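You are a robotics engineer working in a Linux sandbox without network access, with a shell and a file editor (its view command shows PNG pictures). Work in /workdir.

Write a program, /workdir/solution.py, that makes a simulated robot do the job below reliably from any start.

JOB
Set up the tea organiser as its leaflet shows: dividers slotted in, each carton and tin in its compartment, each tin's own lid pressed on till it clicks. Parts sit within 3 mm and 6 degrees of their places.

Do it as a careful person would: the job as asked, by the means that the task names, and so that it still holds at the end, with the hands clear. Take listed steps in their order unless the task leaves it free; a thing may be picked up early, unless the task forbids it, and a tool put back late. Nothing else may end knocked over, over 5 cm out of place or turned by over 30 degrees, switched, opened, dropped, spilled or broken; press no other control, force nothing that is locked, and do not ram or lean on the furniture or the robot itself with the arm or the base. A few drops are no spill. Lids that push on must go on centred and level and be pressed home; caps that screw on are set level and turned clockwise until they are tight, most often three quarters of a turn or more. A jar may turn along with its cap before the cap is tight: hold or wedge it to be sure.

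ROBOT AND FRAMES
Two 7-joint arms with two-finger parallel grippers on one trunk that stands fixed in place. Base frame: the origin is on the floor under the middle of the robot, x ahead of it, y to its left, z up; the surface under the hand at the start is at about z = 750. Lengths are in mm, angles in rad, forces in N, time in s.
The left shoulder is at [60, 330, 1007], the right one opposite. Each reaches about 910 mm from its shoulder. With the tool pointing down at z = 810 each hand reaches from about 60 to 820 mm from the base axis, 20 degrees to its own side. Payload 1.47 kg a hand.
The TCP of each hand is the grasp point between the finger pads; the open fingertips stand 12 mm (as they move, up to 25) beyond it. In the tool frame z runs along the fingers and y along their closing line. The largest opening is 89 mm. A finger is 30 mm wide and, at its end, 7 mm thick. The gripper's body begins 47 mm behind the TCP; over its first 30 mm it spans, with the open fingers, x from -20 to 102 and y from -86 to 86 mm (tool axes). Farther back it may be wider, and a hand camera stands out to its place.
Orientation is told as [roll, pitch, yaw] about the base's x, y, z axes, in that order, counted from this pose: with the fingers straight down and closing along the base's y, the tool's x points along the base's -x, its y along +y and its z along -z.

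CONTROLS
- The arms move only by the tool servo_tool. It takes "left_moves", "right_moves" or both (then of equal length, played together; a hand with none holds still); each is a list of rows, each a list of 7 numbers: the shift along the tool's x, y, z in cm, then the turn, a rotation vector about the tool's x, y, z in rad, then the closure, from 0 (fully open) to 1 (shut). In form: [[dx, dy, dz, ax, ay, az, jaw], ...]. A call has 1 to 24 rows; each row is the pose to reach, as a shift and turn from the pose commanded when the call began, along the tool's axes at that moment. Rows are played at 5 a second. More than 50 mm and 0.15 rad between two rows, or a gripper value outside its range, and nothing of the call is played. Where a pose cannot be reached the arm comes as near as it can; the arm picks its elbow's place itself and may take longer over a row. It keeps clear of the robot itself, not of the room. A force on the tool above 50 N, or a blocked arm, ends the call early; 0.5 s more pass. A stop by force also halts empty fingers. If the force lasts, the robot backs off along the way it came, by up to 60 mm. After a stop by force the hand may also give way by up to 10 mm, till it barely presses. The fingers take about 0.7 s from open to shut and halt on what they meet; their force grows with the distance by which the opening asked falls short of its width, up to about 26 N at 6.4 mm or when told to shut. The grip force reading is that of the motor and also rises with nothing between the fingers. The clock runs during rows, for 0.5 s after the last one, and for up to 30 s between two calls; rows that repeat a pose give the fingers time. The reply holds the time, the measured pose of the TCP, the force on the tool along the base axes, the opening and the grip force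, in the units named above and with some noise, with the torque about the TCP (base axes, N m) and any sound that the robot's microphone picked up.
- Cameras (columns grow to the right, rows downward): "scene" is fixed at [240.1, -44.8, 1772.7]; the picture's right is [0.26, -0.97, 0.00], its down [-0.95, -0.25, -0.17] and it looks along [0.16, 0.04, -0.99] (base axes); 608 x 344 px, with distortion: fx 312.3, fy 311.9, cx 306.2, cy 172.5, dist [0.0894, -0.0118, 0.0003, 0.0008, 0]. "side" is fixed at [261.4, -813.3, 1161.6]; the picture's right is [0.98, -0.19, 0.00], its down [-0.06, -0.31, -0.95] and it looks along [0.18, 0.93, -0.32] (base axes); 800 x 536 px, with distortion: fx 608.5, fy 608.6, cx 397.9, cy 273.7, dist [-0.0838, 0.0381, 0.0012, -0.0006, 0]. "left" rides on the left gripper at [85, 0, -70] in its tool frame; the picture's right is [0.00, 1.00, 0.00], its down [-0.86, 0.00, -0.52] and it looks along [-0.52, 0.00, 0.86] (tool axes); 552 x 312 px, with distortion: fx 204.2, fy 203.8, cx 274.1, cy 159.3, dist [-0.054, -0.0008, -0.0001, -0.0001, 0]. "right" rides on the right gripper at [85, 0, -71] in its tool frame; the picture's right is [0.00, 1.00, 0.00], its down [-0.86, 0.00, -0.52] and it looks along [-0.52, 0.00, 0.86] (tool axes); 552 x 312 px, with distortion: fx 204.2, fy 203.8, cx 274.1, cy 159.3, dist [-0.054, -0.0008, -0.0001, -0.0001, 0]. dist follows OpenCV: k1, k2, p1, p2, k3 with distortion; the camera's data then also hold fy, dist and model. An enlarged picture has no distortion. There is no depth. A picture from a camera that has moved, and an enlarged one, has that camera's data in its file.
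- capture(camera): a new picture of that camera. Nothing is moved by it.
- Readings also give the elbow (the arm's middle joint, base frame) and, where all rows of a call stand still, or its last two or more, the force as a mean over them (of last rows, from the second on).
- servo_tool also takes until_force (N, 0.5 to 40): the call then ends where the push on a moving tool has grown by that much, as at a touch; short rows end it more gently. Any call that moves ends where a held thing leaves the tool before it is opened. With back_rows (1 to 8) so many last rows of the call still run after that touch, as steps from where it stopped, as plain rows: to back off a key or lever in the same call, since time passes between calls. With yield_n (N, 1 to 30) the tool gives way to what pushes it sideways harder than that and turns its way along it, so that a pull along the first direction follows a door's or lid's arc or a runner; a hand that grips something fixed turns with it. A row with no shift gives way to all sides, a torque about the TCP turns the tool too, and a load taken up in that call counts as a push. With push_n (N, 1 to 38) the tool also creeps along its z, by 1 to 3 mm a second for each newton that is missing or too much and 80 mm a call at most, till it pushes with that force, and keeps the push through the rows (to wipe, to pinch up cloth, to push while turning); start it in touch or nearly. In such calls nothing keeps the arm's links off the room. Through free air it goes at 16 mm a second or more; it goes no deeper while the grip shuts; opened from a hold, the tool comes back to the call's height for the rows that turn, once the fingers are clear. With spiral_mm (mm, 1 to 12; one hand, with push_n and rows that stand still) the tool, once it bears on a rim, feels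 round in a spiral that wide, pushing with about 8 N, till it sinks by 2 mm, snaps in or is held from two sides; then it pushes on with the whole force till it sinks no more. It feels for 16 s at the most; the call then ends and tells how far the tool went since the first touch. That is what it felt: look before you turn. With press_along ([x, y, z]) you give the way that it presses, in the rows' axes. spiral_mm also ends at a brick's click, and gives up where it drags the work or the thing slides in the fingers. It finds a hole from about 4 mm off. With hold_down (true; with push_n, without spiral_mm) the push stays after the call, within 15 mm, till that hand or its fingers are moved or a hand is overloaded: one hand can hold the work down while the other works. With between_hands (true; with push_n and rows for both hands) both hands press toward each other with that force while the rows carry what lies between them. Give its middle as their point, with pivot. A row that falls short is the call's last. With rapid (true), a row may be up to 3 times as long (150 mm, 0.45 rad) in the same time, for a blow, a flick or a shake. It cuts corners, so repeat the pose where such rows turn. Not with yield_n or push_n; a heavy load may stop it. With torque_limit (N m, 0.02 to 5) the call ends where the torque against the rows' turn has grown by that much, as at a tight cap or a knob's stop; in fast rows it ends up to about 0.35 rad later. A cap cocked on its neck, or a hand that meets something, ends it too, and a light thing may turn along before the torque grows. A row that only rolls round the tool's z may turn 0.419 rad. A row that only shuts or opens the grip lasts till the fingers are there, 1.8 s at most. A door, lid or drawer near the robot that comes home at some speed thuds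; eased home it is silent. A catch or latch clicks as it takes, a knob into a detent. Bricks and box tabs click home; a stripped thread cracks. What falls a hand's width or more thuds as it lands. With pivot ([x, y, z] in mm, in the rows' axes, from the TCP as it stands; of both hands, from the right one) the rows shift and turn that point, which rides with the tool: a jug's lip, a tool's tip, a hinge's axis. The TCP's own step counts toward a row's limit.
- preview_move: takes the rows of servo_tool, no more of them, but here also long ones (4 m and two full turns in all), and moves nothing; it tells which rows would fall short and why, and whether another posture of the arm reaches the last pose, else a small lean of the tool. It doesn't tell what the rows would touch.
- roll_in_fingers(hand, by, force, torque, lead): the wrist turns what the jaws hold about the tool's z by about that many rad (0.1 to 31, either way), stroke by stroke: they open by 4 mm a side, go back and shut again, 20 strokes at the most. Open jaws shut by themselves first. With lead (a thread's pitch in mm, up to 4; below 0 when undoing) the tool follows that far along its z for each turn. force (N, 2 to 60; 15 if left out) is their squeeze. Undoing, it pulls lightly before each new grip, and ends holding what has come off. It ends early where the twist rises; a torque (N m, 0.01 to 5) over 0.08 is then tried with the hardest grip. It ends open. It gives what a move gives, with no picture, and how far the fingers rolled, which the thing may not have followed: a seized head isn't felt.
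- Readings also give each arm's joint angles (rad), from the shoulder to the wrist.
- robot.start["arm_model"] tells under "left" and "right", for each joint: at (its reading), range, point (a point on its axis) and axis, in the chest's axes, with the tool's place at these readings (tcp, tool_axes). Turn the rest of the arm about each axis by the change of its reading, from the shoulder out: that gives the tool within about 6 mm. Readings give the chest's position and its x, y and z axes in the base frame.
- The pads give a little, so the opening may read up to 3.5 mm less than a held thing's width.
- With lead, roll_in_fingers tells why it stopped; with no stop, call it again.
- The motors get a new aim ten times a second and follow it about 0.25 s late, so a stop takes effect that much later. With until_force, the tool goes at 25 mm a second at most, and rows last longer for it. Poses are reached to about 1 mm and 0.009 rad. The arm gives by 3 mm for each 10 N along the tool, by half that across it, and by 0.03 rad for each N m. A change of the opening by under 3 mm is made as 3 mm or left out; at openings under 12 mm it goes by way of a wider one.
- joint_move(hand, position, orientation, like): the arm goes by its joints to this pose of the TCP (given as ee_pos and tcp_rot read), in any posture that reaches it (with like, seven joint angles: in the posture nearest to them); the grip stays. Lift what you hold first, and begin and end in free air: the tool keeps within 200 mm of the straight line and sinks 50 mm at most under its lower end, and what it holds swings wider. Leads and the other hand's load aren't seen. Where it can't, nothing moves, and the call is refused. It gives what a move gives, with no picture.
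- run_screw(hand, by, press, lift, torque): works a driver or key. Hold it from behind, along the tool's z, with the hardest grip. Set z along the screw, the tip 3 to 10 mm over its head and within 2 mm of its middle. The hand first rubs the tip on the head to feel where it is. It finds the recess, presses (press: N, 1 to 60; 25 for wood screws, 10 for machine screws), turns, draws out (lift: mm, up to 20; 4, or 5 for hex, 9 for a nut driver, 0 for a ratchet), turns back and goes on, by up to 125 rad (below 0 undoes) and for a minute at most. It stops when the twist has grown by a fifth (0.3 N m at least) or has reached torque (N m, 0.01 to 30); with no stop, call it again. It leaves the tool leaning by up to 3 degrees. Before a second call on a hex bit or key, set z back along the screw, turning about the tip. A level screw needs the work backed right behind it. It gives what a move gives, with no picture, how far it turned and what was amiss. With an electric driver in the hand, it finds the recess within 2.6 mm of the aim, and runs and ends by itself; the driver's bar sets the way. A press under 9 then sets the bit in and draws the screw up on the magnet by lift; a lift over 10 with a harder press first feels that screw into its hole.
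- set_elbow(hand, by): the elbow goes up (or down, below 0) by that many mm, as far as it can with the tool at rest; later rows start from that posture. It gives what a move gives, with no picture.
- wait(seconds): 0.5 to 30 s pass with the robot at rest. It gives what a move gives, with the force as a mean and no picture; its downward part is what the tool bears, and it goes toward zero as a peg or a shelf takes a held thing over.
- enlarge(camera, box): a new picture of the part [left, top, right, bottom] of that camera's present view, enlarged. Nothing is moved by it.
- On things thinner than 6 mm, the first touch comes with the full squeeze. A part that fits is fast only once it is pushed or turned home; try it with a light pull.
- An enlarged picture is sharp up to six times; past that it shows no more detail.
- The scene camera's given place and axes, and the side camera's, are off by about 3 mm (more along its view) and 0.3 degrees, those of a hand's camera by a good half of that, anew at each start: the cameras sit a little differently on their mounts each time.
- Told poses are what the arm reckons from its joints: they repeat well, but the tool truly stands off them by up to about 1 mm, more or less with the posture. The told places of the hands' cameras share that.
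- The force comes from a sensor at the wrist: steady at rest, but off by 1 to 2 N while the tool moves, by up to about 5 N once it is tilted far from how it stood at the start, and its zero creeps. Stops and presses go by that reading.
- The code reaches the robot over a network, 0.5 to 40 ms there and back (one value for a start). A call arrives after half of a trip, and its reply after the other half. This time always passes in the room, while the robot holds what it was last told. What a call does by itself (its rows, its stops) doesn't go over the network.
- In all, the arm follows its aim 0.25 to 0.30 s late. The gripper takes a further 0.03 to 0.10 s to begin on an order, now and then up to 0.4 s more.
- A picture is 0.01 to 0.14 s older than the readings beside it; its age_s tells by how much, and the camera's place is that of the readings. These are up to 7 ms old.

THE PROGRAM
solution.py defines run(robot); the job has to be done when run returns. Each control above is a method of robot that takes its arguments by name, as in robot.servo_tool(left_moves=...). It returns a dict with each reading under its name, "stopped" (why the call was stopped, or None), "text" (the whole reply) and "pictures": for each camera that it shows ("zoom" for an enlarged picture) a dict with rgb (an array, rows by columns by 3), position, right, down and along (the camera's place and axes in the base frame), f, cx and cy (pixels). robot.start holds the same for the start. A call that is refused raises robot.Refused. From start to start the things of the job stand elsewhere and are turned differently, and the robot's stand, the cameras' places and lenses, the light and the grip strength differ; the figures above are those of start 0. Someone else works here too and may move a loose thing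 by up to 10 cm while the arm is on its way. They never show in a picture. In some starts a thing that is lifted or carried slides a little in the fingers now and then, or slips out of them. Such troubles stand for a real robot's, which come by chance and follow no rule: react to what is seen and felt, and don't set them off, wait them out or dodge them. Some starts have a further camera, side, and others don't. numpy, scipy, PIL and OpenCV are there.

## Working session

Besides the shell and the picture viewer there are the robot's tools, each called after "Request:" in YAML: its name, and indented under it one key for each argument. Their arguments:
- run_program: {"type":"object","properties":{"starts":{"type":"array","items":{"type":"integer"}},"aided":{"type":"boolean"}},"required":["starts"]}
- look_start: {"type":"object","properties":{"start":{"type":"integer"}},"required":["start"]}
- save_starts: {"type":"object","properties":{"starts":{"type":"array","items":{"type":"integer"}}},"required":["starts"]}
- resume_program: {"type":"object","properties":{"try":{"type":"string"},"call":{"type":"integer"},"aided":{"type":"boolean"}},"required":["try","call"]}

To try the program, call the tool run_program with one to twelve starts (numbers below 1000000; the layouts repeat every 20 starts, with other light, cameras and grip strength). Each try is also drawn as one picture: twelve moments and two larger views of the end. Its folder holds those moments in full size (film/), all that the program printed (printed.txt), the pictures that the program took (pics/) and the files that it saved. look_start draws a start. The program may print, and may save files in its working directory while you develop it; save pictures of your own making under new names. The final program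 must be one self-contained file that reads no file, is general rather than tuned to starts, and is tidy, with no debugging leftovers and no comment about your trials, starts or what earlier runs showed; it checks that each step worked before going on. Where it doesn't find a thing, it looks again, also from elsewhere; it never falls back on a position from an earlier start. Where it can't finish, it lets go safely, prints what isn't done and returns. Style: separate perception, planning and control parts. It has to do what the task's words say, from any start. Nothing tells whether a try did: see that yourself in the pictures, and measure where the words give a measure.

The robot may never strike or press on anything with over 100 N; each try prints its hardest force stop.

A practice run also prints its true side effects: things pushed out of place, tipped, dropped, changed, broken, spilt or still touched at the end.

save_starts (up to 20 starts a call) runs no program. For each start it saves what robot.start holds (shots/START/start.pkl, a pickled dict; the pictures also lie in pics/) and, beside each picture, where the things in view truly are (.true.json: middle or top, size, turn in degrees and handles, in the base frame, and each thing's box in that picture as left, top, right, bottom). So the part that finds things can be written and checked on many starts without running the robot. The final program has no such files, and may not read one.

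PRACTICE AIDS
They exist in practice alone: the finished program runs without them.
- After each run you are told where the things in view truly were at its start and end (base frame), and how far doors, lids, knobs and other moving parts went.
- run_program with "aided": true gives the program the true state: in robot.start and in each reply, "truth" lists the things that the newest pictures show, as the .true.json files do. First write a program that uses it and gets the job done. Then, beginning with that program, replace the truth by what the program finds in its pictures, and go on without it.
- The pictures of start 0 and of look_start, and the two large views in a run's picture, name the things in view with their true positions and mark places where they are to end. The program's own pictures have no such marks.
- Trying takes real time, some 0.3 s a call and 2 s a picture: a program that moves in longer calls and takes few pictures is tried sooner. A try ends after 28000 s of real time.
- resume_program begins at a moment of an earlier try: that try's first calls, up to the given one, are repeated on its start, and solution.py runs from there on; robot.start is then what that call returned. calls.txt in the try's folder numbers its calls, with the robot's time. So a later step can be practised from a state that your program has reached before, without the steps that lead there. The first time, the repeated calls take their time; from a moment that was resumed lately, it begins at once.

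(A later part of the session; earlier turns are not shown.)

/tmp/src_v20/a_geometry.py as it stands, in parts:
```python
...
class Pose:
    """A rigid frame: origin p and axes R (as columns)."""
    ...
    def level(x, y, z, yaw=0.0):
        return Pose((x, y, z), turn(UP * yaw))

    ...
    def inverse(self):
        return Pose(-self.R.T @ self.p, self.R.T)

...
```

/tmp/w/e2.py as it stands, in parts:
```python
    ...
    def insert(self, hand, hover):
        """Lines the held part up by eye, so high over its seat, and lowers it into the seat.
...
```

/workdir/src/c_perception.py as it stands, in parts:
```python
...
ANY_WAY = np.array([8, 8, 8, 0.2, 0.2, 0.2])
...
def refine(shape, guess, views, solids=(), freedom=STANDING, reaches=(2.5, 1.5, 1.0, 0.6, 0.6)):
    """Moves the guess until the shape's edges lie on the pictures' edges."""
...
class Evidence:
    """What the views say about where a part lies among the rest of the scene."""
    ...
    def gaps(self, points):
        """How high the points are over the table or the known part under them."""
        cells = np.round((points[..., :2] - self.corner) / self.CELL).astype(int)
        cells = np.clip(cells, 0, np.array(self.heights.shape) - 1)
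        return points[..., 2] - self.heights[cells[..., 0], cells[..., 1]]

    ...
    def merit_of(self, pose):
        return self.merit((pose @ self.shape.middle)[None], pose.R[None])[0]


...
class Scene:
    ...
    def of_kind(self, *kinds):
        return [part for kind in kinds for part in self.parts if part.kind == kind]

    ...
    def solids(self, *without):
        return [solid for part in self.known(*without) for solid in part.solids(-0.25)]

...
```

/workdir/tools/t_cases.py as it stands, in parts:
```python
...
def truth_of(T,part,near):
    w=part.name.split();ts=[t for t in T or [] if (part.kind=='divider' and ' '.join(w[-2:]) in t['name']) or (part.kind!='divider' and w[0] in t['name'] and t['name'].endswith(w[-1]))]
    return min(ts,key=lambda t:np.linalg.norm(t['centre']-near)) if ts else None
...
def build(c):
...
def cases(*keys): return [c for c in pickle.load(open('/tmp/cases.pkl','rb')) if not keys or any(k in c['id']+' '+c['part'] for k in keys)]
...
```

```bash
cd /workdir && sed -n 195,590p src/c_perception.py
```

```text
def edge_equations(view, shape, pose, solids, reach_mm):
    """Weighted linear equations for twists of the part and of the camera, and which edges agree."""
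    points, pixels, normals = visible_edges(view, shape, pose, solids)
    if len(points) == 0:
        return np.zeros((0, 12)), np.zeros(0), np.zeros(0, bool)
    scale = view.pixels_per_mm(pose @ shape.middle)
    reach = max(1.5, reach_mm * scale)
    offsets, strength = nearest_edges(view, pixels, normals, reach)
    columns = []
    for k, twist in enumerate(np.tile(np.diag([0.01] * 3 + [1e-4] * 3), (2, 1))):
        moved = (view.project(pose.nudged(twist) @ points) if k < 6
                 else view.project(pose @ points, view.camera.nudged(twist)))
        columns.append(((moved - pixels) * normals).sum(axis=1) / twist.max())
    weights = np.sqrt(ramp(strength, 0.015, 0.08) / (1 + (offsets / (0.35 * reach)) ** 2))
    agreeing = (strength > 0.025) & (abs(offsets) < max(1.0, 0.5 * scale))
    return np.column_stack(columns) * weights[:, None], offsets * weights, agreeing


def refine(shape, guess, views, solids=(), freedom=STANDING, reaches=(2.5, 1.5, 1.0, 0.6, 0.6)):
    """Moves the guess until the shape's edges lie on the pictures' edges."""
    pose = guess
    prior = np.kron(np.eye(2), turn(-UP * guess.yaw) @ guess.R) / freedom[:, None]
    for reach in reaches:
        found = [edge_equations(view, shape, pose, solids, reach) for view in views]
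        slopes, offsets, agreeing = (np.concatenate(column) for column in zip(*found))
        slopes[:, 5] *= shape.symmetry > 0        # a round part's edges tell nothing of its turn
        system = np.vstack([slopes[:, :6], prior])
        wanted = np.r_[offsets, -prior @ guess.twist_to(pose)]
        pose = pose.nudged(np.linalg.lstsq(system, wanted, rcond=None)[0])
    return Fit(pose, agreeing.mean() if len(agreeing) else 0.0, len(agreeing))


def best_of(shape, poses, shifts, views, solids, step):
    """Of the poses, each tried at every shift, the one whose edges best meet those in the pictures."""
    best_score, best = -np.inf, poses[0]
    for pose in poses:
        scores, count = np.zeros(len(shifts)), 20
        for view in views:
            points, _, normals = visible_edges(view, shape, pose, solids)
            if len(points) == 0:
                continue
            blur = 2.0 ** np.round(np.log2(np.clip(0.7 * step * view.pixels_per_mm(pose.p), 1, 8)))
            doubled = np.c_[normals[:, 0] ** 2 - normals[:, 1] ** 2, 2 * normals.prod(axis=1)]
            pixels = view.project(pose @ points + shifts[:, None])
            scores += (view.sample(view.edge_field(blur), pixels) * doubled).sum(axis=(1, 2))
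            count += len(points)
        if scores.max() / count > best_score:
            best_score, best = scores.max() / count, pose.shifted(shifts[scores.argmax()])
    return best


def locate(shape, guess, views, solids=(), reach=8.0, swing=0.05, freedom=STANDING):
    """Finds a part that stands within reach (mm) and swing (rad) of the guess."""
    step = max(1.5, reach / 6)
    span = np.arange(-np.ceil(reach / step), np.ceil(reach / step) + 0.5) * step
    turns = int(np.ceil(swing * shape.size[0] / 2 / step)) if shape.symmetry else 0
    poses = [Pose(guess.p, turn(UP * angle) @ guess.R)
             for angle in np.linspace(-swing, swing, 2 * turns + 1) * bool(turns)]
    start = best_of(shape, poses, grid(span, span, [0.0]).reshape(-1, 3), views, solids, step)
    fits = [refine(shape, pose, views, solids, freedom) for pose in (guess, start)]
    return max(fits, key=lambda fit: fit.support)


def colour_profile(view, strip):
    """The mean colour of each row of a strip of points, on a logarithmic scale."""
    return np.log(view.sample(view.rgb, view.project(strip)).mean(axis=1) + 25)


def colour_change(profile, blur):
    """How fast the colour changes from each row of a profile to the next."""
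    return np.linalg.norm(ndimage.gaussian_filter1d(profile, blur, axis=0, order=1), axis=1)


def top_sides(top, view):
    """The middle and the width of a divider's top, which runs along the x axis of the pose."""
    across = np.arange(-6, 6, 0.025)
    strip = top @ grid(np.arange(-7, 7, 0.15), across, [0.0])[:, :, 0].swapaxes(0, 1)
    change = colour_change(colour_profile(view, strip), 3)
    pairs = np.outer(change, change) * (abs(across - across[:, None] - 4.6) < 0.8)
    first, second = across[list(np.unravel_index(pairs.argmax(), pairs.shape))]
    return (first + second) / 2, second - first


def top_end(top, view):
    """Where along the x axis of the pose a divider's top breaks off.  Edges that run on to both sides of
    it belong to the background and do not tell how strong the end's own edge must be."""
    along, aside = np.arange(-13, 20, 0.1), np.linspace(3.5, 5.5, 9)
    on, beside = (colour_profile(view, top @ grid(along, across, [0.0])[:, :, 0])
                  for across in (np.linspace(-1.5, 1.5, 13), np.r_[-aside, aside]))
    change = colour_change(on, 5)
    least = np.clip(0.5 * np.minimum(change, colour_change(on - beside, 5)).max(), 0.007, 0.015)
    peaks = (change == ndimage.maximum_filter1d(change, 9)) & (change > least)
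    return along[peaks.argmax()] if peaks.any() else 0.0


def divider_in_fingers(shape, guess, far_view, near_view):
    """A held divider's pose by its top, which is all that shows of it.  The end next to the camera tells
    by its width whether it has sunk.  If so, the far end or notch tells whether the rest has followed."""
    length, _, height = shape.size
    eye, inset = guess.inverse() @ near_view.camera.p, 15.0
    spot = Pose.level(np.sign(eye[0]) * (length / 2 - inset), 0, height, np.pi * (eye[0] < 0))
    middle, width = top_sides(guess @ spot, near_view)
    sunk = (DIVIDER_TOP / width - 1) * (eye[2] - height)
    top = guess @ spot @ Pose((0, middle, -sunk * (sunk > 2.8)))
    top = top @ Pose((top_end(top @ Pose((inset, 0, 0)), near_view), 0, 0))
    if sunk > 2.8:
        span = shape.top_run - inset
        far = top @ Pose.level(-span, 0, 0, np.pi)
        eye = far.inverse() @ far_view.camera.p
        beyond = top_end(far, far_view)
        top = top @ Pose(R=turn([0, beyond * eye[2] / (beyond - eye[0]) / span, 0]))
    return top @ spot.inverse()


def locate_held(shape, guess, tool, views):
    """Finds a part in the fingers, where it may have slid along the pads or swung between them."""
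    if shape.kind == 'divider':
        start = divider_in_fingers(shape, guess, *views)
        return refine(shape, start, views, freedom=HELD_EDGE_ON, reaches=(1.0, 0.6, 0.4, 0.4))
    kept = refine(shape, guess, views, freedom=HELD_FAST)
    if kept.support > 0.92:
        return kept
    sideways, load = np.outer(np.arange(-6, 6.1, 0.75), tool.R[:, 0]), tool.inverse() @ guess
    fits = []
    for drop in np.arange(-3, 19, 3.0):
        poses = [tool.nudged([0, 0, drop, 0, swing, 0]) @ load for swing in np.arange(-4, 5) * 0.035]
        start = best_of(shape, poses, sideways, views, (), 1.0)
        fits.append(refine(shape, start, views, freedom=HELD))
    slid = max(fits, key=lambda fit: fit.support)
    return slid if slid.support > kept.support + 0.05 else kept


def remount(views, correction):
    for view in views:
        view.camera = view.told.nudged(correction)


def fit_mounting(shape, guess, views, correction):
    """Improves the correction of a hand camera's mounting together with the pose of a part in its views."""
    freedom, pose = np.array([30, 30, 0.05, 0.002, 0.002, 0.5, 1.0, 1.0, 1.5, 0.002, 0.002, 0.002]), guess
    remount(views, correction)
    sightings = [locate(shape, pose, [view]).pose for view in views]
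    for reach in (1.5, 1.0, 1.0, 0.6, 0.6):
        system = [np.diag(1 / freedom)]
        wanted = [-np.r_[guess.twist_to(pose), correction] / freedom]
        for view, seen in zip(views, sightings or [pose] * len(views)):
            slopes, offsets, _ = edge_equations(view, shape, seen, (), reach)
            system.append(slopes)
            wanted.append(offsets + slopes[:, :6] @ pose.twist_to(seen))
        step = np.linalg.lstsq(np.vstack(system), np.concatenate(wanted), rcond=None)[0]
        pose, correction, sightings = pose.nudged(step[:6]), correction + step[6:], None
        remount(views, correction)
    return correction, refine(shape, pose, views, reaches=(0.6,))


def calibrate(shape, pose, views):
    """The error of a hand camera's told mounting, from views of one part with the wrist turned.
    It is largest along the view, so the fit sets out from several depths."""
    fits = [fit_mounting(shape, pose, views, depth * np.eye(6)[2]) for depth in (0, -4, 4, -8, 8)]
    correction, fit = max(fits, key=lambda found: found[1].support)
    remount(views, correction)
    return correction, fit


def align(view, part):
    """Shifts a fixed camera's told place so that its picture shows the part where it is."""
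    fit = locate(part.shape, part.pose, [view], reach=12.0, freedom=STANDING * (1, 1, 0.01, 1, 1, 1))
    view.camera = view.camera.shifted(part.pose.p - fit.pose.p)


# ---- Searching the table ---------------------------------------------------------------

def plan_view(views, images, covers, xs, ys, z):
    """What the views' images show, on average, at a level plane.  What is covered is left out."""
    spots = grid(xs, ys, [z])[:, :, 0]
    total, count = np.zeros(spots.shape[:2]), np.zeros(spots.shape[:2])
    for view, image, cover in zip(views, images, covers):
        pixels = view.project(spots)
        clear = view.clear(pixels) & (view.sample(cover, pixels) < 0.5)
        total += view.sample(image, pixels) * clear
        count += clear
    return (total / np.maximum(count, 1)).astype(np.float32)


def footprint_kernel(shape, yaw, cell):
    """A filter that answers to the shape's footprint with a clear margin around it."""
    half = np.array(shape.size[:2]) / 2
    span = np.arange(-(np.hypot(*half) + 14) // cell, (np.hypot(*half) + 14) // cell + 2)
    span = (span - span.mean()) * cell
    local = grid(span, span) @ turn(UP * yaw)[:2, :2]
    outside = (abs(local) - half).max(axis=2) if shape.symmetry else np.linalg.norm(local, axis=2) - half[0]
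    core, margin = outside < -2, (outside > 3) & (outside < 14)
    return (core / core.sum() - margin / margin.sum()).astype(np.float32)


def proposals(part, views, area, solids, table, count):
    """Scores and poses of a part in the area, the best first: where its colour fills its form.
    Its walls count less than its top, since they take on the tint of what lies around."""
    shape, cell = part.shape, 4.0
    reach = np.hypot(*shape.size[:2]) / 2 + 14
    xs, ys = (np.arange(low - reach, high + reach, cell) for low, high in area.T)
    surfaces = [view.surface(part) for view in views]
    covers = [view.silhouette(solids) * (1 - surface) for view, surface in zip(views, surfaces)]
    levels = TABLE + shape.size[2] * np.array([0.1, 0.5, 0.95])
    layers = [plan_view(views, surfaces, covers, xs, ys, z) for z in levels]
    filled = layers[-1] * (1 + np.min(layers, axis=0)) / 2
    yaws = np.arange(0, shape.symmetry, 12 / shape.size[0]) if shape.symmetry else [0.0]
    scores = np.array([cv2.filter2D(filled, -1, footprint_kernel(shape, yaw, cell)) for yaw in yaws])
    score = scores.max(axis=0)
    if shape.kind == 'tin':
        wall = plan_view(views, [view.mask(part.colour) for view in views], covers, xs, ys, levels[0])
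        score *= ramp(ndimage.uniform_filter(wall, 11), 0.0, 0.25)
    spots = grid(xs, ys)
    score *= ((spots >= area[0]) & (spots <= area[1])).all(axis=2)
    feet = grid(xs, ys, [TABLE + 3])[:, :, 0]
    score *= table.distance(feet) < 45
    for solid in solids:
        score *= solid.distance(feet) > 15
    found = []
    while len(found) < count and score.max() > 0.1:
        i, j = np.unravel_index(score.argmax(), score.shape)
        found.append((score[i, j], Pose.level(xs[i], ys[j], TABLE, yaws[scores[:, i, j].argmax()])))
        score[np.linalg.norm(spots - spots[i, j], axis=2) < 28] = 0
    return found


def colour_share(part, pose, views, solids=()):
    """The share of the part's surface in sight that has its colour (of a tin: its wall's)."""
    length, width, height = part.shape.size
    if part.kind == 'tin':
        points = np.vstack([circle(26.0, z, 24) for z in (12, 20, 52, 55)])
        normals = points * (1, 1, 0) / 26.0
    else:
        inset = np.linspace(-0.3, 0.3, 5)
        points = grid(inset * length, inset * width, [height]).reshape(-1, 3)
        normals = np.tile(UP, (len(points), 1))
    points, normals = pose @ points, normals @ pose.R.T
    own = [solid.placed(pose, -0.25) for solid in part.shape.solids]
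    matching, total = 0.0, 1e-6
    for view in views:
        rays = view.camera.p - points
        facing = np.maximum((rays * normals).sum(axis=1), 0) / np.linalg.norm(rays, axis=1)
        weights = facing ** 3 * view.sees(points, [*own, *solids])
        matching += weights @ view.sample(view.mask(part.colour), view.project(points))
        total += weights.sum()
    return matching / total


def search(part, views, area, solids, table):
    """The best fit of a part that stands on the table within the area, or None."""
    best, best_merit = None, 0.2
    guesses = proposals(part, views, area, solids, table, 8)
    for score, guess in guesses:
        weight = (score / guesses[0][0]) ** 0.3
        if best_merit > min(0.8, 0.95 * weight):
            break
        fit = locate(part.shape, guess, views, solids, reach=14.0, swing=24 / part.shape.size[0])
        merit = weight * fit.support * min(1.0, colour_share(part, fit.pose, views, solids) / 0.3)
        if merit > best_merit:
            best, best_merit = fit, merit
    return best


def with_leaflet(filled, voxels, feet):
    """The filled voxels, with a wedge in place of the leaflet's board.  It has the largest of the feet."""
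    patches, _ = ndimage.label(ndimage.binary_dilation(feet, iterations=2))
    board = feet & (patches == np.bincount(patches.ravel(), feet.ravel()).argmax())
    front_x, front_y = voxels[board.argmax(axis=0), np.arange(board.shape[1]), 0][board.any(axis=0), :2].T
    if len(front_y) < 50:
        return filled
    slant, offset = siegelslopes(front_x, front_y)
    edge = front_y[abs(front_x - offset - slant * front_y) < 8]
    if len(edge) < 50:
        return filled
    x, y, z = np.moveaxis(voxels, -1, 0)
    behind = x - offset - slant * y
    zone = (behind > -25) & (edge[0] - 15 < y) & (y < edge[-1] + 15)
    return np.where(zone, z - TABLE < LEAFLET_SLOPE * behind, filled)


# ---- Searching for a part that may lie any way up, on anything ---------------------------

class Relief:
    """A map of the greatest height of the obstacles within some distance."""
    CELL = 5.0
    CORNERS = WORK_AREA + [[-250], [250]]

    def __init__(self, obstacles, distance):
        heights = np.full((np.ptp(self.CORNERS, axis=0) / self.CELL + 1).astype(int), TABLE)
        np.maximum.at(heights, self.cells(obstacles), obstacles[:, 2])
        span = np.arange(-(distance // self.CELL), distance // self.CELL + 1) * self.CELL
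        disc = np.hypot(span[:, None], span) <= distance + 2
        self.heights = ndimage.maximum_filter(heights, footprint=disc)

    def cells(self, points):
        cells = np.round((np.clip(points[..., :2], *self.CORNERS) - self.CORNERS[0]) / self.CELL).astype(int)
        return cells[..., 0], cells[..., 1]

    def at(self, points):
        return self.heights[self.cells(points)]


class Evidence:
    """What the views say about where a part lies among the rest of the scene."""
    CELL = 2.0

    def __init__(self, part, views, area, scene):
        self.shape, self.views, self.area = part.shape, views, area
        others = scene.known(part)
        solids = [solid for other in others for solid in other.solids()]
        self.depths = [view.depth([*solids, *view.blockers]) for view in views]
        if part.kind == 'lid':            # it goes over the tins' necks
            solids = scene.solids(part, *scene.of_kind('tin')) + [
                tin.solids()[0] for tin in others if tin.kind == 'tin']
        colours = [part.colour, 'metal'] if part.kind == 'tin' else [part.colour]
        self.votes = [self.vote(view, colours, others, scene.table) for view in views]
        self.corner = area[0] - 100
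        self.heights = self.ground(np.array([self.corner, area[1] + 100]), solids, scene)
        length, width, height = part.shape.size
        self.spacing = np.sqrt((length * width + (length + width) * height) / 60)
        points, self.normals = part.shape.skin(self.spacing)
        self.points = points - part.shape.middle
        self.bare = points[:, 2] > (LID_SEAT if part.kind == 'tin' else np.inf)
        self.takes_tint = part.colour == 'white'
        self.blur(self.spacing)

    def ground(self, area, solids, scene):
        """A map of the heights on which a part could rest.  It falls away beyond the table,
        and leaves no room where other things stand."""
        spots = grid(*(np.arange(low, high, self.CELL) for low, high in area.T), [TABLE])[:, :, 0]
        heights = TABLE + 1e5 * (1 - first_hit(solids, spots.mean(axis=(0, 1)) + UP * 1e5, spots))
        taken = ndimage.minimum_filter(Relief(scene.clutter, 10.0).at(spots), 21) > TABLE + 35
        beyond = np.maximum(scene.table.distance(spots) - 45, 0)
        return ndimage.minimum_filter(heights, 2) - beyond + 300 * taken

    @staticmethod
    def vote(view, colours, others, table):
        """Per pixel and colour: 1 for that colour, -1 for the table or a known part, between for all else.
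        Beyond the table's top, greys tell nothing: they are the floor's colours too."""
        explained = np.maximum(view.mask('table'), view.mask('mat'))
        for other in others:
            own = view.silhouette(other.solids()) * view.surface(other)
            if other.kind == 'tin':       # its mouth is bare
                own *= 1 - view.silhouette(other.solids()[1:]) * view.mask(other.colour)
            explained = np.maximum(explained, own)
        top = Solid(np.vstack([table.normals, UP, -UP]), np.r_[table.offsets, TABLE, 1 - TABLE])
        on_top = view.silhouette([top])
        masks = np.dstack([view.mask(colour) * (on_top if colour in GREYS else 1) for colour in colours])
        return masks - 0.1 * (1 - masks) - 0.9 * explained[..., None]

    def blur(self, width):
        middle = np.array([*self.area.mean(axis=0), TABLE])
        self.blurred = [cv2.GaussianBlur(vote, (0, 0), max(0.5, width * view.pixels_per_mm(middle)))
                        for view, vote in zip(self.views, self.votes)]

    def votes_at(self, points, bare=False):
        """For each view, its votes for the points, coloured or bare; 0 for those that it does not show."""
        for view, vote, depth in zip(self.views, self.blurred, self.depths):
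            pixels = view.project(points)
            shown = (points - view.camera.p) @ view.camera.R[:, 2] < view.sample(depth, pixels) + 3
            votes = view.sample(vote, pixels).reshape(*shown.shape, -1)
            yield view, np.where(bare, votes[..., -1], votes[..., 0]) * (shown & view.contains(pixels))

    def gaps(self, points):
        """How high the points are over the table or the known part under them."""
        cells = np.round((points[..., :2] - self.corner) / self.CELL).astype(int)
        cells = np.clip(cells, 0, np.array(self.heights.shape) - 1)
        return points[..., 2] - self.heights[cells[..., 0], cells[..., 1]]

    def merit(self, middles, axes):
        """For each pose: the votes over its outline's area, less for sinking in or floating.
        White walls take on the table's tint, so that this tells little against them."""
        points = middles[:, None] + self.points @ axes.transpose(0, 2, 1)
        least = np.where(self.takes_tint & (axes[:, 2] @ unit(self.normals).T < 0.7), -0.2, -1.0)
        total = 0.0
        for view, votes in self.votes_at(points, self.bare):
            toward = (unit(view.camera.p - middles)[:, None] @ axes)[:, 0]
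            total = total + (np.maximum(votes, least) * np.maximum(toward @ self.normals.T, 0)).sum(axis=1)
        typical = len(self.views) * np.linalg.norm(self.normals, axis=1).sum() / 4
        gaps = self.gaps(points)
        return (total / typical - 0.15 * np.clip(-gaps - 1.5, 0, 10).mean(axis=1)
                - 0.02 * np.maximum(gaps.min(axis=1) - self.spacing / 2, 0))

    def merit_of(self, pose):
        return self.merit((pose @ self.shape.middle)[None], pose.R[None])[0]


def likely_poses(shape, evidence, count):
    """Poses that fit the evidence, found by scattering many and improving the best at random."""
    random = np.random.default_rng(0)
    spots = random.uniform((*evidence.area[0], TABLE), (*evidence.area[1], TABLE + 150), (400, 400, 3))
    backing = sum(votes for _, votes in evidence.votes_at(spots)) - 0.01 * abs(evidence.gaps(spots) - 20)
    middles = spots.reshape(-1, 3)[np.argsort(-backing.ravel())[:2000]].repeat(10, axis=0)
    stances = Rotation.create_group('O').as_matrix()[random.integers(24, size=len(middles))]
```

```bash
cd /workdir && cat tools/t_cases.py && cat /tmp/tc.py && cat src/f_job.py
```

```text
import sys,time,glob;sys.path.insert(0,'/workdir/tools')
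from t_any import *
def truth_of(T,part,near):
    w=part.name.split();ts=[t for t in T or [] if (part.kind=='divider' and ' '.join(w[-2:]) in t['name']) or (part.kind!='divider' and w[0] in t['name'] and t['name'].endswith(w[-1]))]
    return min(ts,key=lambda t:np.linalg.norm(t['centre']-near)) if ts else None
def collect():
    out=[]
    for f in sorted(glob.glob('/workdir/runs/*/cases.pkl')):
        cs=pickle.load(open(f,'rb'))
        if not cs: continue
        L,_=pickle.load(open(f.replace('cases','log'),'rb'))
        for c in cs:
            if c['part'] in('organiser','stand') or not c['truth']: continue
            c['views']=[d for d in L if d['call'] in c['calls'] and d['tag'] in('look_around','overview')];c['id']=f.split('/')[-2]+':%d'%max(c['calls']);out.append(c)
    pickle.dump(out,open('/tmp/cases.pkl','wb'));print(len(out))
def build(c):
    S=Scene();V=[]
    for p in S.parts: p.pose=c['poses'][p.name] and Pose(*c['poses'][p.name])
    by={p.name:p for p in S.parts}
    for p in S.parts: p.holder=by.get(c['holders'][p.name])
    S.table=Solid(*c['table']);S.clutter=c['clutter']
    for d in c['views']:
        v=View.__new__(View);v.__dict__.update(d);v._cache={};v.told=Pose(*d['told']);v.camera=Pose(*d['camera']);v.rgb=d['rgb'].astype(np.float32);v.blockers=[Solid(*b) for b in d['blockers']];V.append(v)
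    return S,by[c['part']],V
def solve(c):
    S,p,V=build(c);t0=time.time()
    pose=search_any_way(p,V,c['area'],S,[p.pose,p.home.pose@p.place]);pose=pose and pose.pose
    m=(pose or p.pose)@p.shape.middle;t=truth_of(c['truth'],p,m)
    inside=t and ((np.array(t['centre'][:2])>c['area'][0]-15)&(np.array(t['centre'][:2])<c['area'][1]+15)).all()
    if pose is None: return pose,not inside,'%s %s NONE inside=%s'%(c['id'],p.name,inside)
    if t is None: return pose,False,'%s %s no truth, found %s'%(c['id'],p.name,m.round(0))
    e=m-t['centre'];tilt=np.degrees(np.arccos(np.clip(pose.R[2,2],-1,1)))
    return pose,np.linalg.norm(e)<2.5 and abs(tilt-t['tilt'])<4,'%s %s err %s tilt %.0f/%d top %.0f yaw %d %.0fs'%(c['id'],p.name,e.round(1),tilt,t['tilt'],np.degrees(np.arctan2(pose.R[1,2],pose.R[0,2])),t['yaw'],time.time()-t0)
def cases(*keys): return [c for c in pickle.load(open('/tmp/cases.pkl','rb')) if not keys or any(k in c['id']+' '+c['part'] for k in keys)]
import c_perception as CP
LAST={}
_ei=CP.Evidence.__init__
def ei(s,*a): _ei(s,*a);LAST['e']=s;LAST['solids']=a[3].solids(a[0])
CP.Evidence.__init__=ei
def one(c):
    pose,ok,s=solve(c);e=LAST['e']
    if pose is None: return ok,s
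    f=refine(e.shape,pose,e.views,LAST['solids'],ANY_WAY,(0.6,0.6));return ok,s+' SUP %.2f n %d MER %.2f nv %d'%(f.support,f.count,e.merit_of(pose),len(e.views))
if __name__=='__main__':
    if sys.argv[1:]==['collect']: collect();sys.exit()
    from multiprocessing import Pool
    allp='-a' in sys.argv;cs=cases(*[a for a in sys.argv[1:] if a!='-a']);R=Pool(2).map(one,cs,1)
    for ok,s in R:
        if allp or not ok: print('  ' if ok else 'XX',s)
    print(sum(ok for ok,_ in R),'of',len(R))
import sys;sys.path.insert(0,'/workdir/tools')
from t_cases import *
ims=[]
for c in cases(*sys.argv[1:]):
    S,p,V=build(c);e=Evidence(p,V,c['area'],S);t=truth_of(c['truth'],p,p.pose.p);print(c['id'],p.name,p.pose.p,t,c['area'].round())
    for v,vote in list(zip(V,e.votes))[:3]:
        im=img(v);dots(im,v.project(np.array([t['centre']])),r=3);ims+=[im,cv2.cvtColor((127+127*vote[...,0]).clip(0,255).astype(np.uint8),cv2.COLOR_GRAY2BGR)]
mont(ims,2,'/tmp/m.png')
from e_control import *
# ======================================================================================
# The job
# ======================================================================================

MOVES_PER_PART = 24
STAND_LEEWAY = 46.0           # how far the stand may be shifted in all
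HOVER = {'divider': RIM - FLOOR + 3.0, 'lid': TRANSIT - TABLE - FLOOR - LID_SEAT}


def hover(part):
    """How high over its seat a part is lined up."""
    return UP * HOVER.get(part.kind, RIM - FLOOR + 10.0)


def around(part, margin):
    return part.pose @ part.shape.corners(margin)


class Job:
    def __init__(self, robot):
        self.robot, self.scene = robot, Scene()
        self.hands = [Hand(robot, 'right'), Hand(robot, 'left')]
        self.arms = [hand.arm for hand in self.hands]
        self.plan = None          # by which the part in hand was taken
        self.failed = []          # the tool poses of grips that did not work
        self.moves, self.searches = Counter(), Counter()      # how many each part has taken
        self.stand_moved = 0.0    # how far the hands have shifted the stand

    def hand_of(self, arm):
        return self.hands[self.arms.index(arm)]

    def other(self, hand):
        return self.hands[1 - self.hands.index(hand)]

    def loaded_hand(self):
        return next((hand for hand in self.hands if hand.part), None)

    def hand_for(self, arm):
        """The hand of that arm, once the other one is out of its way."""
        hand = self.hand_of(arm)
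        self.other(hand).park()
        return hand

    def hand_near(self, point):
        """The hand that holds a part, else the one that is best placed to look at the point."""
        def effort(hand):
            return np.linalg.norm(point - hand.arm.shoulder) + 150 * hand.parked - 1000 * bool(hand.part)

        return self.hand_for(min(self.hands, key=effort).arm)

    # ---- The first look at the table ----------------------------------------------------

    def overview(self):
        """Views of the whole table, by camera: from the scene's, and from two places for each hand."""
        for hand in self.hands:
            hand.park()
        whole = View(self.robot.start['pictures']['scene'])
        box = frame_around(whole, whole.project(grid((210, 760), (-360, 330), [TABLE + 30]).reshape(-1, 3)))
        views = {None: [View(self.robot.enlarge(camera='scene', box=box)['pictures']['zoom'])]}
        for hand in self.hands:
            side, views[hand] = hand.arm.side, []
            self.hand_for(hand.arm)
            for x, y, yaw in ((470, 270, -np.pi / 2), (275, 110, 0.0)):
                hand.travel(tool_pose(x, y * side, 1060, yaw * side))
                views[hand].append(hand.look())
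        for hand, taken in views.items():
            for view in taken:
                view.table_tone = view.measure_table_tone()
            if hand:
                hand.table_tone = taken[-1].table_tone
        return views

    def calibrate(self, hand):
        """Looks at the organiser from its four sides, which corrects the camera's mounting."""
        organiser = self.scene.organiser
        self.hand_for(hand.arm)
        yaws = organiser.pose.yaw + np.arange(4) * np.pi / 2
        poses = [hand.arm.nearest_pose(tool_pose(*organiser.pose.p[:2], TABLE + 175, yaw) @ (40, 0, 0), yaw)
                 for yaw in yaws]
        views = []
        for pose in sorted(poses, key=hand.arm.spin, reverse=hand.arm.spin(hand.aim) > 0):
            hand.travel(pose)
            hand.move(pose)
            views.append(hand.look(around(organiser, 4)))
        correction, fit = calibrate(organiser.shape, organiser.pose, views)
        if fit.support < 0.8:
            raise Setback('the organiser is not where it was seen')
        hand.correction, organiser.pose = correction, fit.pose.levelled(TABLE)
        return views

    def hunt(self, part, views):
        """Searches the views for a part, and adds views from all over the table till it shows."""
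        lookouts = [(arm, np.array([x, y * arm.side, TABLE]))
                    for x, y in ((640, 150), (380, 260)) for arm in self.arms]
        while not self.scene.find(part, views):
            if not lookouts:
                raise Setback(f'the {part.name} was not found')
            arm, point = lookouts.pop(0)
            views += self.look_around(self.hand_for(arm), point)

    def confirm(self, part, views):
        """Searches on till a look from close by bears out where the part was found."""
        for _ in range(3):
            close_views = self.look_around(self.hand_near(part.pose.p), part.pose.p)
            if self.scene.sight(part, close_views):
                return
            views += close_views
            self.hunt(part, views)
        raise Setback(f'the {part.name} was not found')

    def survey(self):
        """Finds all parts and whatever else stands on the table."""
        scene = self.scene
        for part in scene.parts:
            part.pose = None
        taken = self.overview()
        views = sum(taken.values(), [])
        scene.find_table(views)
        self.hunt(scene.organiser, views)
        close_views = []
        for hand in self.hands[::-1]:
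            close_views += self.calibrate(hand)
            remount(taken[hand], hand.correction)
        align(taken[None][0], scene.organiser)
        standing = scene.of_kind('stand', 'lid', 'tin', 'carton')
        for part in sorted(standing, key=lambda part: part.colour == 'white'):
            self.hunt(part, views)
            if part.colour == 'white':            # so is much else, such as cups and leaflets
                self.confirm(part, views)
        scene.find_dividers(views)
        if not scene.find_front(views + close_views):
            raise Setback('the name plate was not found')
        scene.map_clutter(views)

    # ---- Keeping track of the parts -----------------------------------------------------

    @staticmethod
    def look_around(hand, point, half_width=150, turned=0.0):
        """Views of the table around the point, from three sides."""
        frame = point * (1, 1, 0) + grid(*[(-half_width, half_width)] * 2, [TABLE + 30]).reshape(-1, 3)
        if not hand.part:
            hand.rise(HIGH)
            hand.set_opening(FULL_OPENING)
        views = []
        for spin in np.array([2.1, 0.0, -2.1]) * np.sign(hand.arm.spin(hand.aim) or 1):
            hand.travel(hand.arm.lookout(point, spin + turned))
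            views.append(hand.look(frame))
        return views

    def look_near(self, part):
        """Searches round the part's place, each time from other sides.  Returns whether it is there."""
        scene, point = self.scene, part.pose @ part.shape.middle
        turned = (0.0, 0.6, -0.6)[self.searches[part] % 3]
        self.searches[part] += 1
        views, area = self.look_around(self.hand_near(point), point, 150, turned), point[:2] + [[-130], [130]]
        if not scene.refind(part, views, area):
            return False
        part.doubted = False
        scene.recheck(scene.known(part, scene.organiser), views, area)
        return True

    def look_for(self, part):
        """Finds a part that has been moved or has fallen: near its last place, or else where views of
        the whole table suggest."""
        last_pose, last_holder = part.pose, part.holder
        if self.look_near(part):
            return
        self.scene.refind(part, sum(self.overview().values(), []), WORK_AREA, least_support=0.0)
        if not self.look_near(part):
            self.scene.move(part, last_pose)
            part.holder = last_holder
            raise Setback('it was not found')

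    def watch(self, hand, part):
        """Takes a close look at a part, which has to be about where it is expected."""
        expected, view = around(part, 0), hand.look(around(part, 10))
        if not self.scene.sight(part, [view]) or np.linalg.norm(around(part, 0) - expected, axis=1).max() > 6:
            part.doubted = True
            raise Setback('it is not where it was seen')
        return view

    def check(self, hand, part):
        """Sees how a part sits in the organiser.  With both seen from one spot, the arm's error drops out."""
        organiser = self.scene.organiser
        self.scene.sight(organiser, [hand.look(around(organiser, 5))])
        part.doubted = not self.scene.sight(part, [hand.look(around(part, 8))])

    def read_tin(self, hand, tin):
        """Looks at the tin's wall from one side after another till an end of its label shows."""
        sightings = []
        while not tin.label_read:
            view = self.watch(hand, tin)
            sightings.append((view, tin.pose.p))
            yaw, certain = read_label(sightings, self.scene.solids(tin))
            tin.pose, tin.label_read = Pose.level(*tin.pose.p, yaw), certain or len(sightings) > 5
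            if not tin.label_read:
                rays = [(view.camera.p - foot)[:2] for view, foot in sightings]
                sides = [hand.arm.nearest_pose(tin.pose.p, yaw + np.pi / 2 + end)
                         for end in (-LABEL_SPAN, LABEL_SPAN)]
                hand.travel(min(sides, key=lambda pose: max(pose.R[:2, 0] @ ray for ray in rays)))

    def inspect(self, parts):
        """Looks at the organiser from all round, and at those of the parts that others do not hide."""
        organiser = self.scene.organiser
        views = self.look_around(self.hand_near(organiser.pose.p), organiser.pose.p, 110)
        if not self.scene.sight(organiser, views):
            self.look_for(organiser)
        filled = any(part.kind == 'carton' for part in parts)
        for part in parts:
            if part.pose and not (part.kind == 'divider' and filled):
                part.doubted = not self.scene.sight(part, views)

    # ---- Taking an upright part to its place --------------------------------------------

    def reach_for(self, part, plan, start):
        """Brings the plan's hand high over the start of its way to the part."""
        hand = self.hand_for(plan.arm)
        hand.travel(start)
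        if not hand.near(start.at_height(hand.pose.p[2]), 10.0):
            self.failed.append(part.pose @ plan.grip)
            raise Setback(f'the {hand.name} hand does not get there')
        return hand

    def take(self, hand, part, plan):
        if part.kind == 'divider':
            hand.tare()
        try:
            hand.grasp(part, part.pose, plan)
        except Setback:
            part.doubted = True
            self.failed.append(part.pose @ plan.grip)
            raise
        self.plan, part.pose, part.holder = plan, None, None
        for each in self.hands:
            each.clicked = False
        if part.kind == 'divider' and not hand.lift_free():
            self.let_go(hand)
            raise Setback('it is stuck')

    def heard_click(self):
        """Whether something has clicked since a part was last taken."""
        return any(hand.clicked for hand in self.hands)

    def let_go(self, hand):
        """Opens the hand and lifts it clear.  Where its part has come to rest has yet to be seen."""
        part = hand.part
        part.pose, part.doubted = hand.release(self.plan.width), True
        hand.rise(hand.safe_height(hand.aim))

    @staticmethod
    def measure_load(hand):
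        """Finds the held part in the fingers."""
        shape, held = hand.part.shape, hand.pose @ hand.load
        if shape.kind == 'divider':
            ends = grid((-100, -15), (-8, 8), (5, 9)), grid((60, 100), (-12, 12), (5, 9))
            frames = [hand.pose @ end.reshape(-1, 3) for end in ends]
        else:
            frames = [held @ shape.corners(8)]
        if shape.kind == 'carton':
            shape = squeezed(shape, hand.load.R[1], hand.width)
        fit = locate_held(shape, held, hand.pose, [hand.look(frame, at_load=True) for frame in frames])
        if fit.support > 0.5:
            hand.load = hand.pose.inverse() @ fit.pose

    def seat_pose(self, hand):
        """The pose of the tool with its part in the seat."""
        return hand.part.home.pose @ self.plan.seat @ hand.load.inverse()

    def sighted_seat_pose(self, hand):
        """The same, after a new look at the part's home."""
        home = hand.part.home
        if not self.scene.sight(home, [hand.look(around(home, 5))]):
            self.look_for(home)
            raise Setback(f'the {home.name} is not where it was seen')
        return self.seat_pose(hand)

    def bring_over(self, hand):
        """Carries the held part to just over its home, and sees how it lies in the fingers by then."""
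        above = hover(hand.part)
        hand.carry(self.seat_pose(hand).shifted(above), self.scene)
        self.measure_load(hand)
        goal = self.sighted_seat_pose(hand).shifted(above)
        if hand.pose.p[2] > goal.p[2] + 8:
            hand.steer(lambda: hand.pose.twist_to(goal.at_height(hand.pose.p[2])), 1.0)
            if hand.lower(goal.p[2]):
                raise Setback('it met something on the way down')
            self.measure_load(hand)

    def put(self, hand, nearly_there=False):
        """Lines the held part up by eye and lowers it into its seat.  Returns how high it stays.
        A lid stops just short, or it might click before it is home."""
        part = hand.part
        if nearly_there:
            hand.steer(lambda: hand.pose.twist_to(self.seat_pose(hand).shifted(10 * UP)), 0.5, 26.0)
        else:
            self.bring_over(hand)
            hand.steer(lambda: hand.pose.twist_to(self.sighted_seat_pose(hand).shifted(hover(part))),
                       {'divider': 0.25, 'lid': 0.45}.get(part.kind, 0.7), part.shape.size[0] / 2)
        seated = self.seat_pose(hand).p[2]
        if part.kind == 'divider':
            hand.sink(seated)
        elif not hand.lower(seated + 10, 10 if part.kind == 'lid' else None):
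            hand.lower(seated + (1.5 if part.kind == 'lid' else -8), 6, 3.0)
        height = hand.pose.p[2] - seated
        if (height > 8 and hand.lift_free()) if part.kind == 'divider' else height > 4:
            raise Setback('it does not go in')
        return height

    @staticmethod
    def point_at(hand, part, room):
        """Brings the shut fingers down to the middle of the part's top, from at least so high over it.
        Returns the tool's height at which they touch the part if it is in its seat."""
        top = part.pose.p[2] + part.shape.size[2] + fingertip(0)
        hand.rise(top + room)
        hand.set_opening(0)
        hand.move(tool_pose(*part.pose.p[:2], hand.aim.p[2], hand.aim.yaw))
        hand.lower(top + 1.5, 10, 3.0)
        return top

    def press_lid(self, hand, lid):
        """Presses on the lid till it has clicked, and with force to spare, as it sinks home only then."""
        self.point_at(hand, lid, 12)
        for force in (30, 40):
            hand.push(force)
            if self.heard_click():
                self.scene.close(lid)
                return

    def press_divider(self, hand, divider, height):
        """Presses down a divider that was let go so high over its seat, and feels whether it is home."""
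        top = self.point_at(hand, divider, height + 12)
        hand.push(15)
        if hand.pose.p[2] > top + 2:
            divider.holder = None
            raise Setback('it sticks in its grooves')

    def move_to_seat(self, hand, part, plan):
        """Picks the part up and leaves it in its seat.  If it is nearly there, it is not lifted out."""
        inside = part.holder is self.scene.organiser
        hand.set_opening(plan.opening)
        hand.lower((part.pose @ plan.grip).p[2] + GRIP_DEPTH[part.kind] + 10)
        self.watch(hand, part)
        self.take(hand, part, plan)
        try:
            height = self.put(hand, inside and hand.near(self.seat_pose(hand), 20))
        except Setback:
            if not hand.holding or (part.kind == 'lid' and not part.home.done):
                raise
            height = self.put(hand)
        hand.release(plan.width)
        part.pose, part.holder, part.doubted = part.home.pose @ plan.seat, part.home, True
        if part.kind == 'divider' and height > 2:
            self.press_divider(hand, part, height)

    def bring_home(self, part, plan):
        hand = self.reach_for(part, plan, part.pose @ plan.grip)
        if part.label_unknown:
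            return self.read_tin(hand, part)
        if part.holder is self.scene.organiser:
            self.check(hand, part)
        else:
            self.watch(hand, part)
        if part.doubted or (part.done and part.at_home(1.6, 0.06)):
            return
        if not (part.kind == 'lid' and part.holder is part.home and self.heard_click()):
            self.move_to_seat(hand, part, plan)
        if part.kind == 'lid':
            self.press_lid(hand, part)
        hand.rise(HIGH)
        hand.set_opening(FULL_OPENING)
        self.check(hand, part if part.pose else part.home)

    # ---- Standing up a part that has fallen ---------------------------------------------

    def slide(self, part, shift):
        """Draws a part along by the shift, and sees how far it came.  Returns whether there was a way."""
        if shift is None or not (plan := plan_drag(self.scene, part, shift, self.arms)):
            return False
        arm, start = plan
        hand = self.hand_for(arm)
        hand.travel(start)
        hand.drag(start.p[2], shift)
        self.scene.move(part, part.pose.shifted(shift))
        self.look_for(part)
        return True

    def open_up(self, part):
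        """Makes room for the fingers round a part: slides it out, or else the stand a little way off."""
        stand, before = self.scene.stand, self.scene.stand.pose.p
        if self.slide(part, way_out(self.scene, part, self.arms)):
            return
        try:
            if not self.slide(stand, way_aside(self.scene, part, STAND_LEEWAY - self.stand_moved)):
                raise Setback('the fingers cannot get at it')
        finally:
            self.stand_moved += np.linalg.norm(stand.pose.p - before)

    def rescue(self, part):
        """Takes a part however it lies, or first makes that possible."""
        plan = plan_rescue(self.scene, part, self.arms, self.failed)
        part.doubted = True
        if plan is None:
            return self.open_up(part)
        start = (part.pose @ plan.grip).backed(45)
        hand = self.reach_for(part, plan, start)
        hand.set_opening(plan.opening)
        if hand.lower(start.p[2]):
            self.failed.append(part.pose @ plan.grip)
            raise Setback('the hand met something on the way down')
        self.take(hand, part, plan)

    def hand_over(self, giver, taker):
        """Passes the held part to the other hand, which grips it from the part's top."""
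        plan, offers = plan_handover(giver.part.shape, self.plan, taker.arm)
        giver.rise(giver.safe_height(giver.aim))
        taker.set_opening(plan.opening)
        for offer in offers:
            waiting = {giver: (offer @ self.plan.grip).backed(90), taker: (offer @ plan.grip).backed(90)}
            if all(hand.swing_to(pose) for hand, pose in waiting.items()):
                break
        else:
            raise Setback('the hands cannot meet')
        try:
            giver.move(offer @ self.plan.grip)
            taker.move((offer @ plan.grip).backed(40))
            taker.grasp(giver.part, giver.pose @ giver.load, plan)
            giver.release(self.plan.width, APPROACH_GAP)
            self.plan = plan
        finally:
            empty = taker if giver.part else giver
            empty.move(waiting[empty])

    def set_down(self, hand):
        """Puts the held part on a free spot of the table, upright if the grip allows."""
        goal = plan_set_down(self.scene, hand.part, self.plan, hand.pose)
        if goal is None:
            raise Setback('there is no room to set it down')
        hand.carry(goal, self.scene)
        if not hand.lower(goal.p[2] + 12):
            hand.lower(goal.p[2] - 6, 8, 5.0)
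        self.let_go(hand)

    def put_aside(self, hand):
        """Sets the held part down, by way of the other hand if only that can stand it up.
        A carton would not bear the squeeze of two hands: it is laid down for a better grip."""
        if hand.part.kind != 'carton' and not stands_up(self.plan.grip, self.plan.width):
            with suppress(Setback):
                self.hand_over(hand, self.other(hand))
            hand = self.hand_for(self.plan.arm)
            hand.travel(hand.arm.pose_at(MEETING, 0.0))
        self.set_down(hand)

    # ---- The order of work --------------------------------------------------------------

    def make_room(self, part):
        """Takes the tallest carton out again, if the part next to it is too far off to stay as it is."""
        part.hemmed_in = True
        if not part.done:
            tallest = max(self.scene.of_kind('carton'), key=lambda carton: carton.shape.size[2])
            self.rescue(tallest if tallest.holder is part.holder else part)

    def next_move(self, part):
        """Does what the part needs next."""
        hand = self.loaded_hand()
        if hand and not hand.holding:
            self.let_go(hand)
        elif hand:
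            self.put_aside(hand)
        elif part.doubted:
            self.look_for(part)
        elif part.upright and (plan := plan_move(self.scene, part, self.arms, self.failed)):
            self.bring_home(part, plan)
        elif part.holder is self.scene.organiser:
            self.make_room(part)
        else:
            self.rescue(part)

    def finish(self, parts):
        """Works on the parts in their order till all are done.  Before all else it clears up doubts,
        and closes a tin that has its lid lying on it.  Returns whether it had to take hold of any."""
        def urgency(part):
            return part.doubted, part.kind == 'lid' and part.holder is part.home

        trouble, last_plan = 'it does not stay in its place', self.plan
        while not all(part.done for part in parts):
            part = max((part for part in parts if not part.done), key=urgency)
            self.moves[part] += 1
            if self.moves[part] > MOVES_PER_PART:
                raise Setback(f'{part.name}: {trouble}')
            try:
                self.next_move(part)
            except Setback as setback:
                trouble = setback
        return self.plan is not last_plan

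    def work(self):
        try:
            self.survey()
        except Setback:
            self.survey()
        parts = []
        for step in self.scene.steps:
            parts += step
            while self.finish(parts):
                self.inspect(parts)

    def stand_back(self):
        """Puts down whatever is still held, and takes the hands out of the way."""
        for hand in sorted(self.hands, key=lambda hand: hand.part is None):
            with suppress(Setback):
                if hand.holding:
                    self.set_down(hand)
            with suppress(Setback):
                if hand.holding:
                    hand.lower(TABLE)
            with suppress(Setback):
                if hand.part:
                    self.let_go(hand)
                hand.park()


def run(robot):
    job = Job(robot)
    try:
        job.work()
    except Setback as setback:
        left = [part.name for step in job.scene.steps for part in step if not part.done]
        print(f'Stopped ({setback}). Not done: {", ".join(left) or "the last check"}.')
    job.stand_back()
```

```bash
cd /workdir && cat > /tmp/dbg131.py <<'E'
import sys;sys.path.insert(0,'/workdir/tools')
from t_cases import *
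for c in cases('066_start131:159','066_start131:170','033_start42:266'):
    S,p,V=build(c);e=Evidence(p,V,c['area'],S);t=truth_of(c['truth'],p,p.pose.p)
    tp=Pose.level(*t['centre'][:2],t['centre'][2]-18,np.radians(t['yaw']))
    print(c['id'],p.name,'guess',p.pose.p,np.degrees(p.pose.yaw),'truth',t['centre'],t['yaw'],t['tilt'],'stand',S.stand.pose.p,np.degrees(S.stand.pose.yaw))
    print(' in stand frame',(S.stand.pose.inverse()@tp).p, [ (q.name,q.holder and q.holder.name,(S.stand.pose.inverse()@q.pose).p) for q in S.of_kind('divider') if q.pose])
    print(' merit at truth',e.merit_of(tp),'gaps',e.gaps(tp@p.shape.points).min())
    f=refine(p.shape,tp,V,S.solids(p),ANY_WAY);print(' fit',f.support,f.count,f.pose.p-tp.p)
    f=refine(p.shape,p.pose,V,S.solids(p),ANY_WAY);print(' fit guess',f.support,f.count,f.pose.p-tp.p)
E
OMP_NUM_THREADS=1 python3 /tmp/dbg131.py
```

```text
033_start42:266 right short divider guess [507.281  76.193 753.2  ] 99.7322583191912 truth [525.0, 74.0, 752.0] 83.0 90 stand [375.503   6.217 750.   ] 88.03924911284759
 in stand frame [  72.858 -147.091  -16.   ] [('long divider', 'organiser', array([  30.291, -149.905,    6.   ])), ('left short divider', 'organiser', array([  62.683, -152.556,    6.   ])), ('right short divider', None, array([  74.443, -129.307,    3.2  ]))]
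 merit at truth -0.7034201034601795 gaps -57.99999999999761
 fit 0.23577235772357724 123 [ 3.047 -0.157 -1.767]
 fit guess 0.9503105590062112 161 [-17.669   1.551  19.438]
066_start131:159 right short divider guess [368.628  61.425 810.33 ] 87.45472380119134 truth [368.0, 66.0, 772.0] -92.0 0 stand [402.682  60.558 750.   ] 87.64795124406749
 in stand frame [ 4.014 34.876  4.   ] [('long divider', 'organiser', array([  -2.623, -162.493,    6.   ])), ('left short divider', 'organiser', array([  29.816, -160.508,    6.   ])), ('right short divider', None, array([-0.531, 34.061, 60.33 ]))]
 merit at truth -0.02890405139261864 gaps -10.999999999998295
 fit 0.9753846153846154 325 [-1.829 -0.201  0.267]
 fit guess 0.2995049504950495 404 [ 0.165 -8.633 51.244]
066_start131:170 right short divider guess [368.628  61.425 810.33 ] 87.45472380119134 truth [368.0, 66.0, 772.0] -92.0 0 stand [402.682  60.558 750.   ] 87.64795124406749
 in stand frame [ 4.014 34.876  4.   ] [('long divider', 'organiser', array([  -3.056, -162.649,    6.   ])), ('left short divider', 'organiser', array([  29.382, -160.642,    6.   ])), ('right short divider', None, array([-0.531, 34.061, 60.33 ]))]
 merit at truth -0.00042725553870381384 gaps -10.999999999998295
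 fit 0.9097035040431267 742 [-1.929 -0.292 -0.035]
 fit guess 0.1751101321585903 908 [ 0.083 -6.636 55.852]
```

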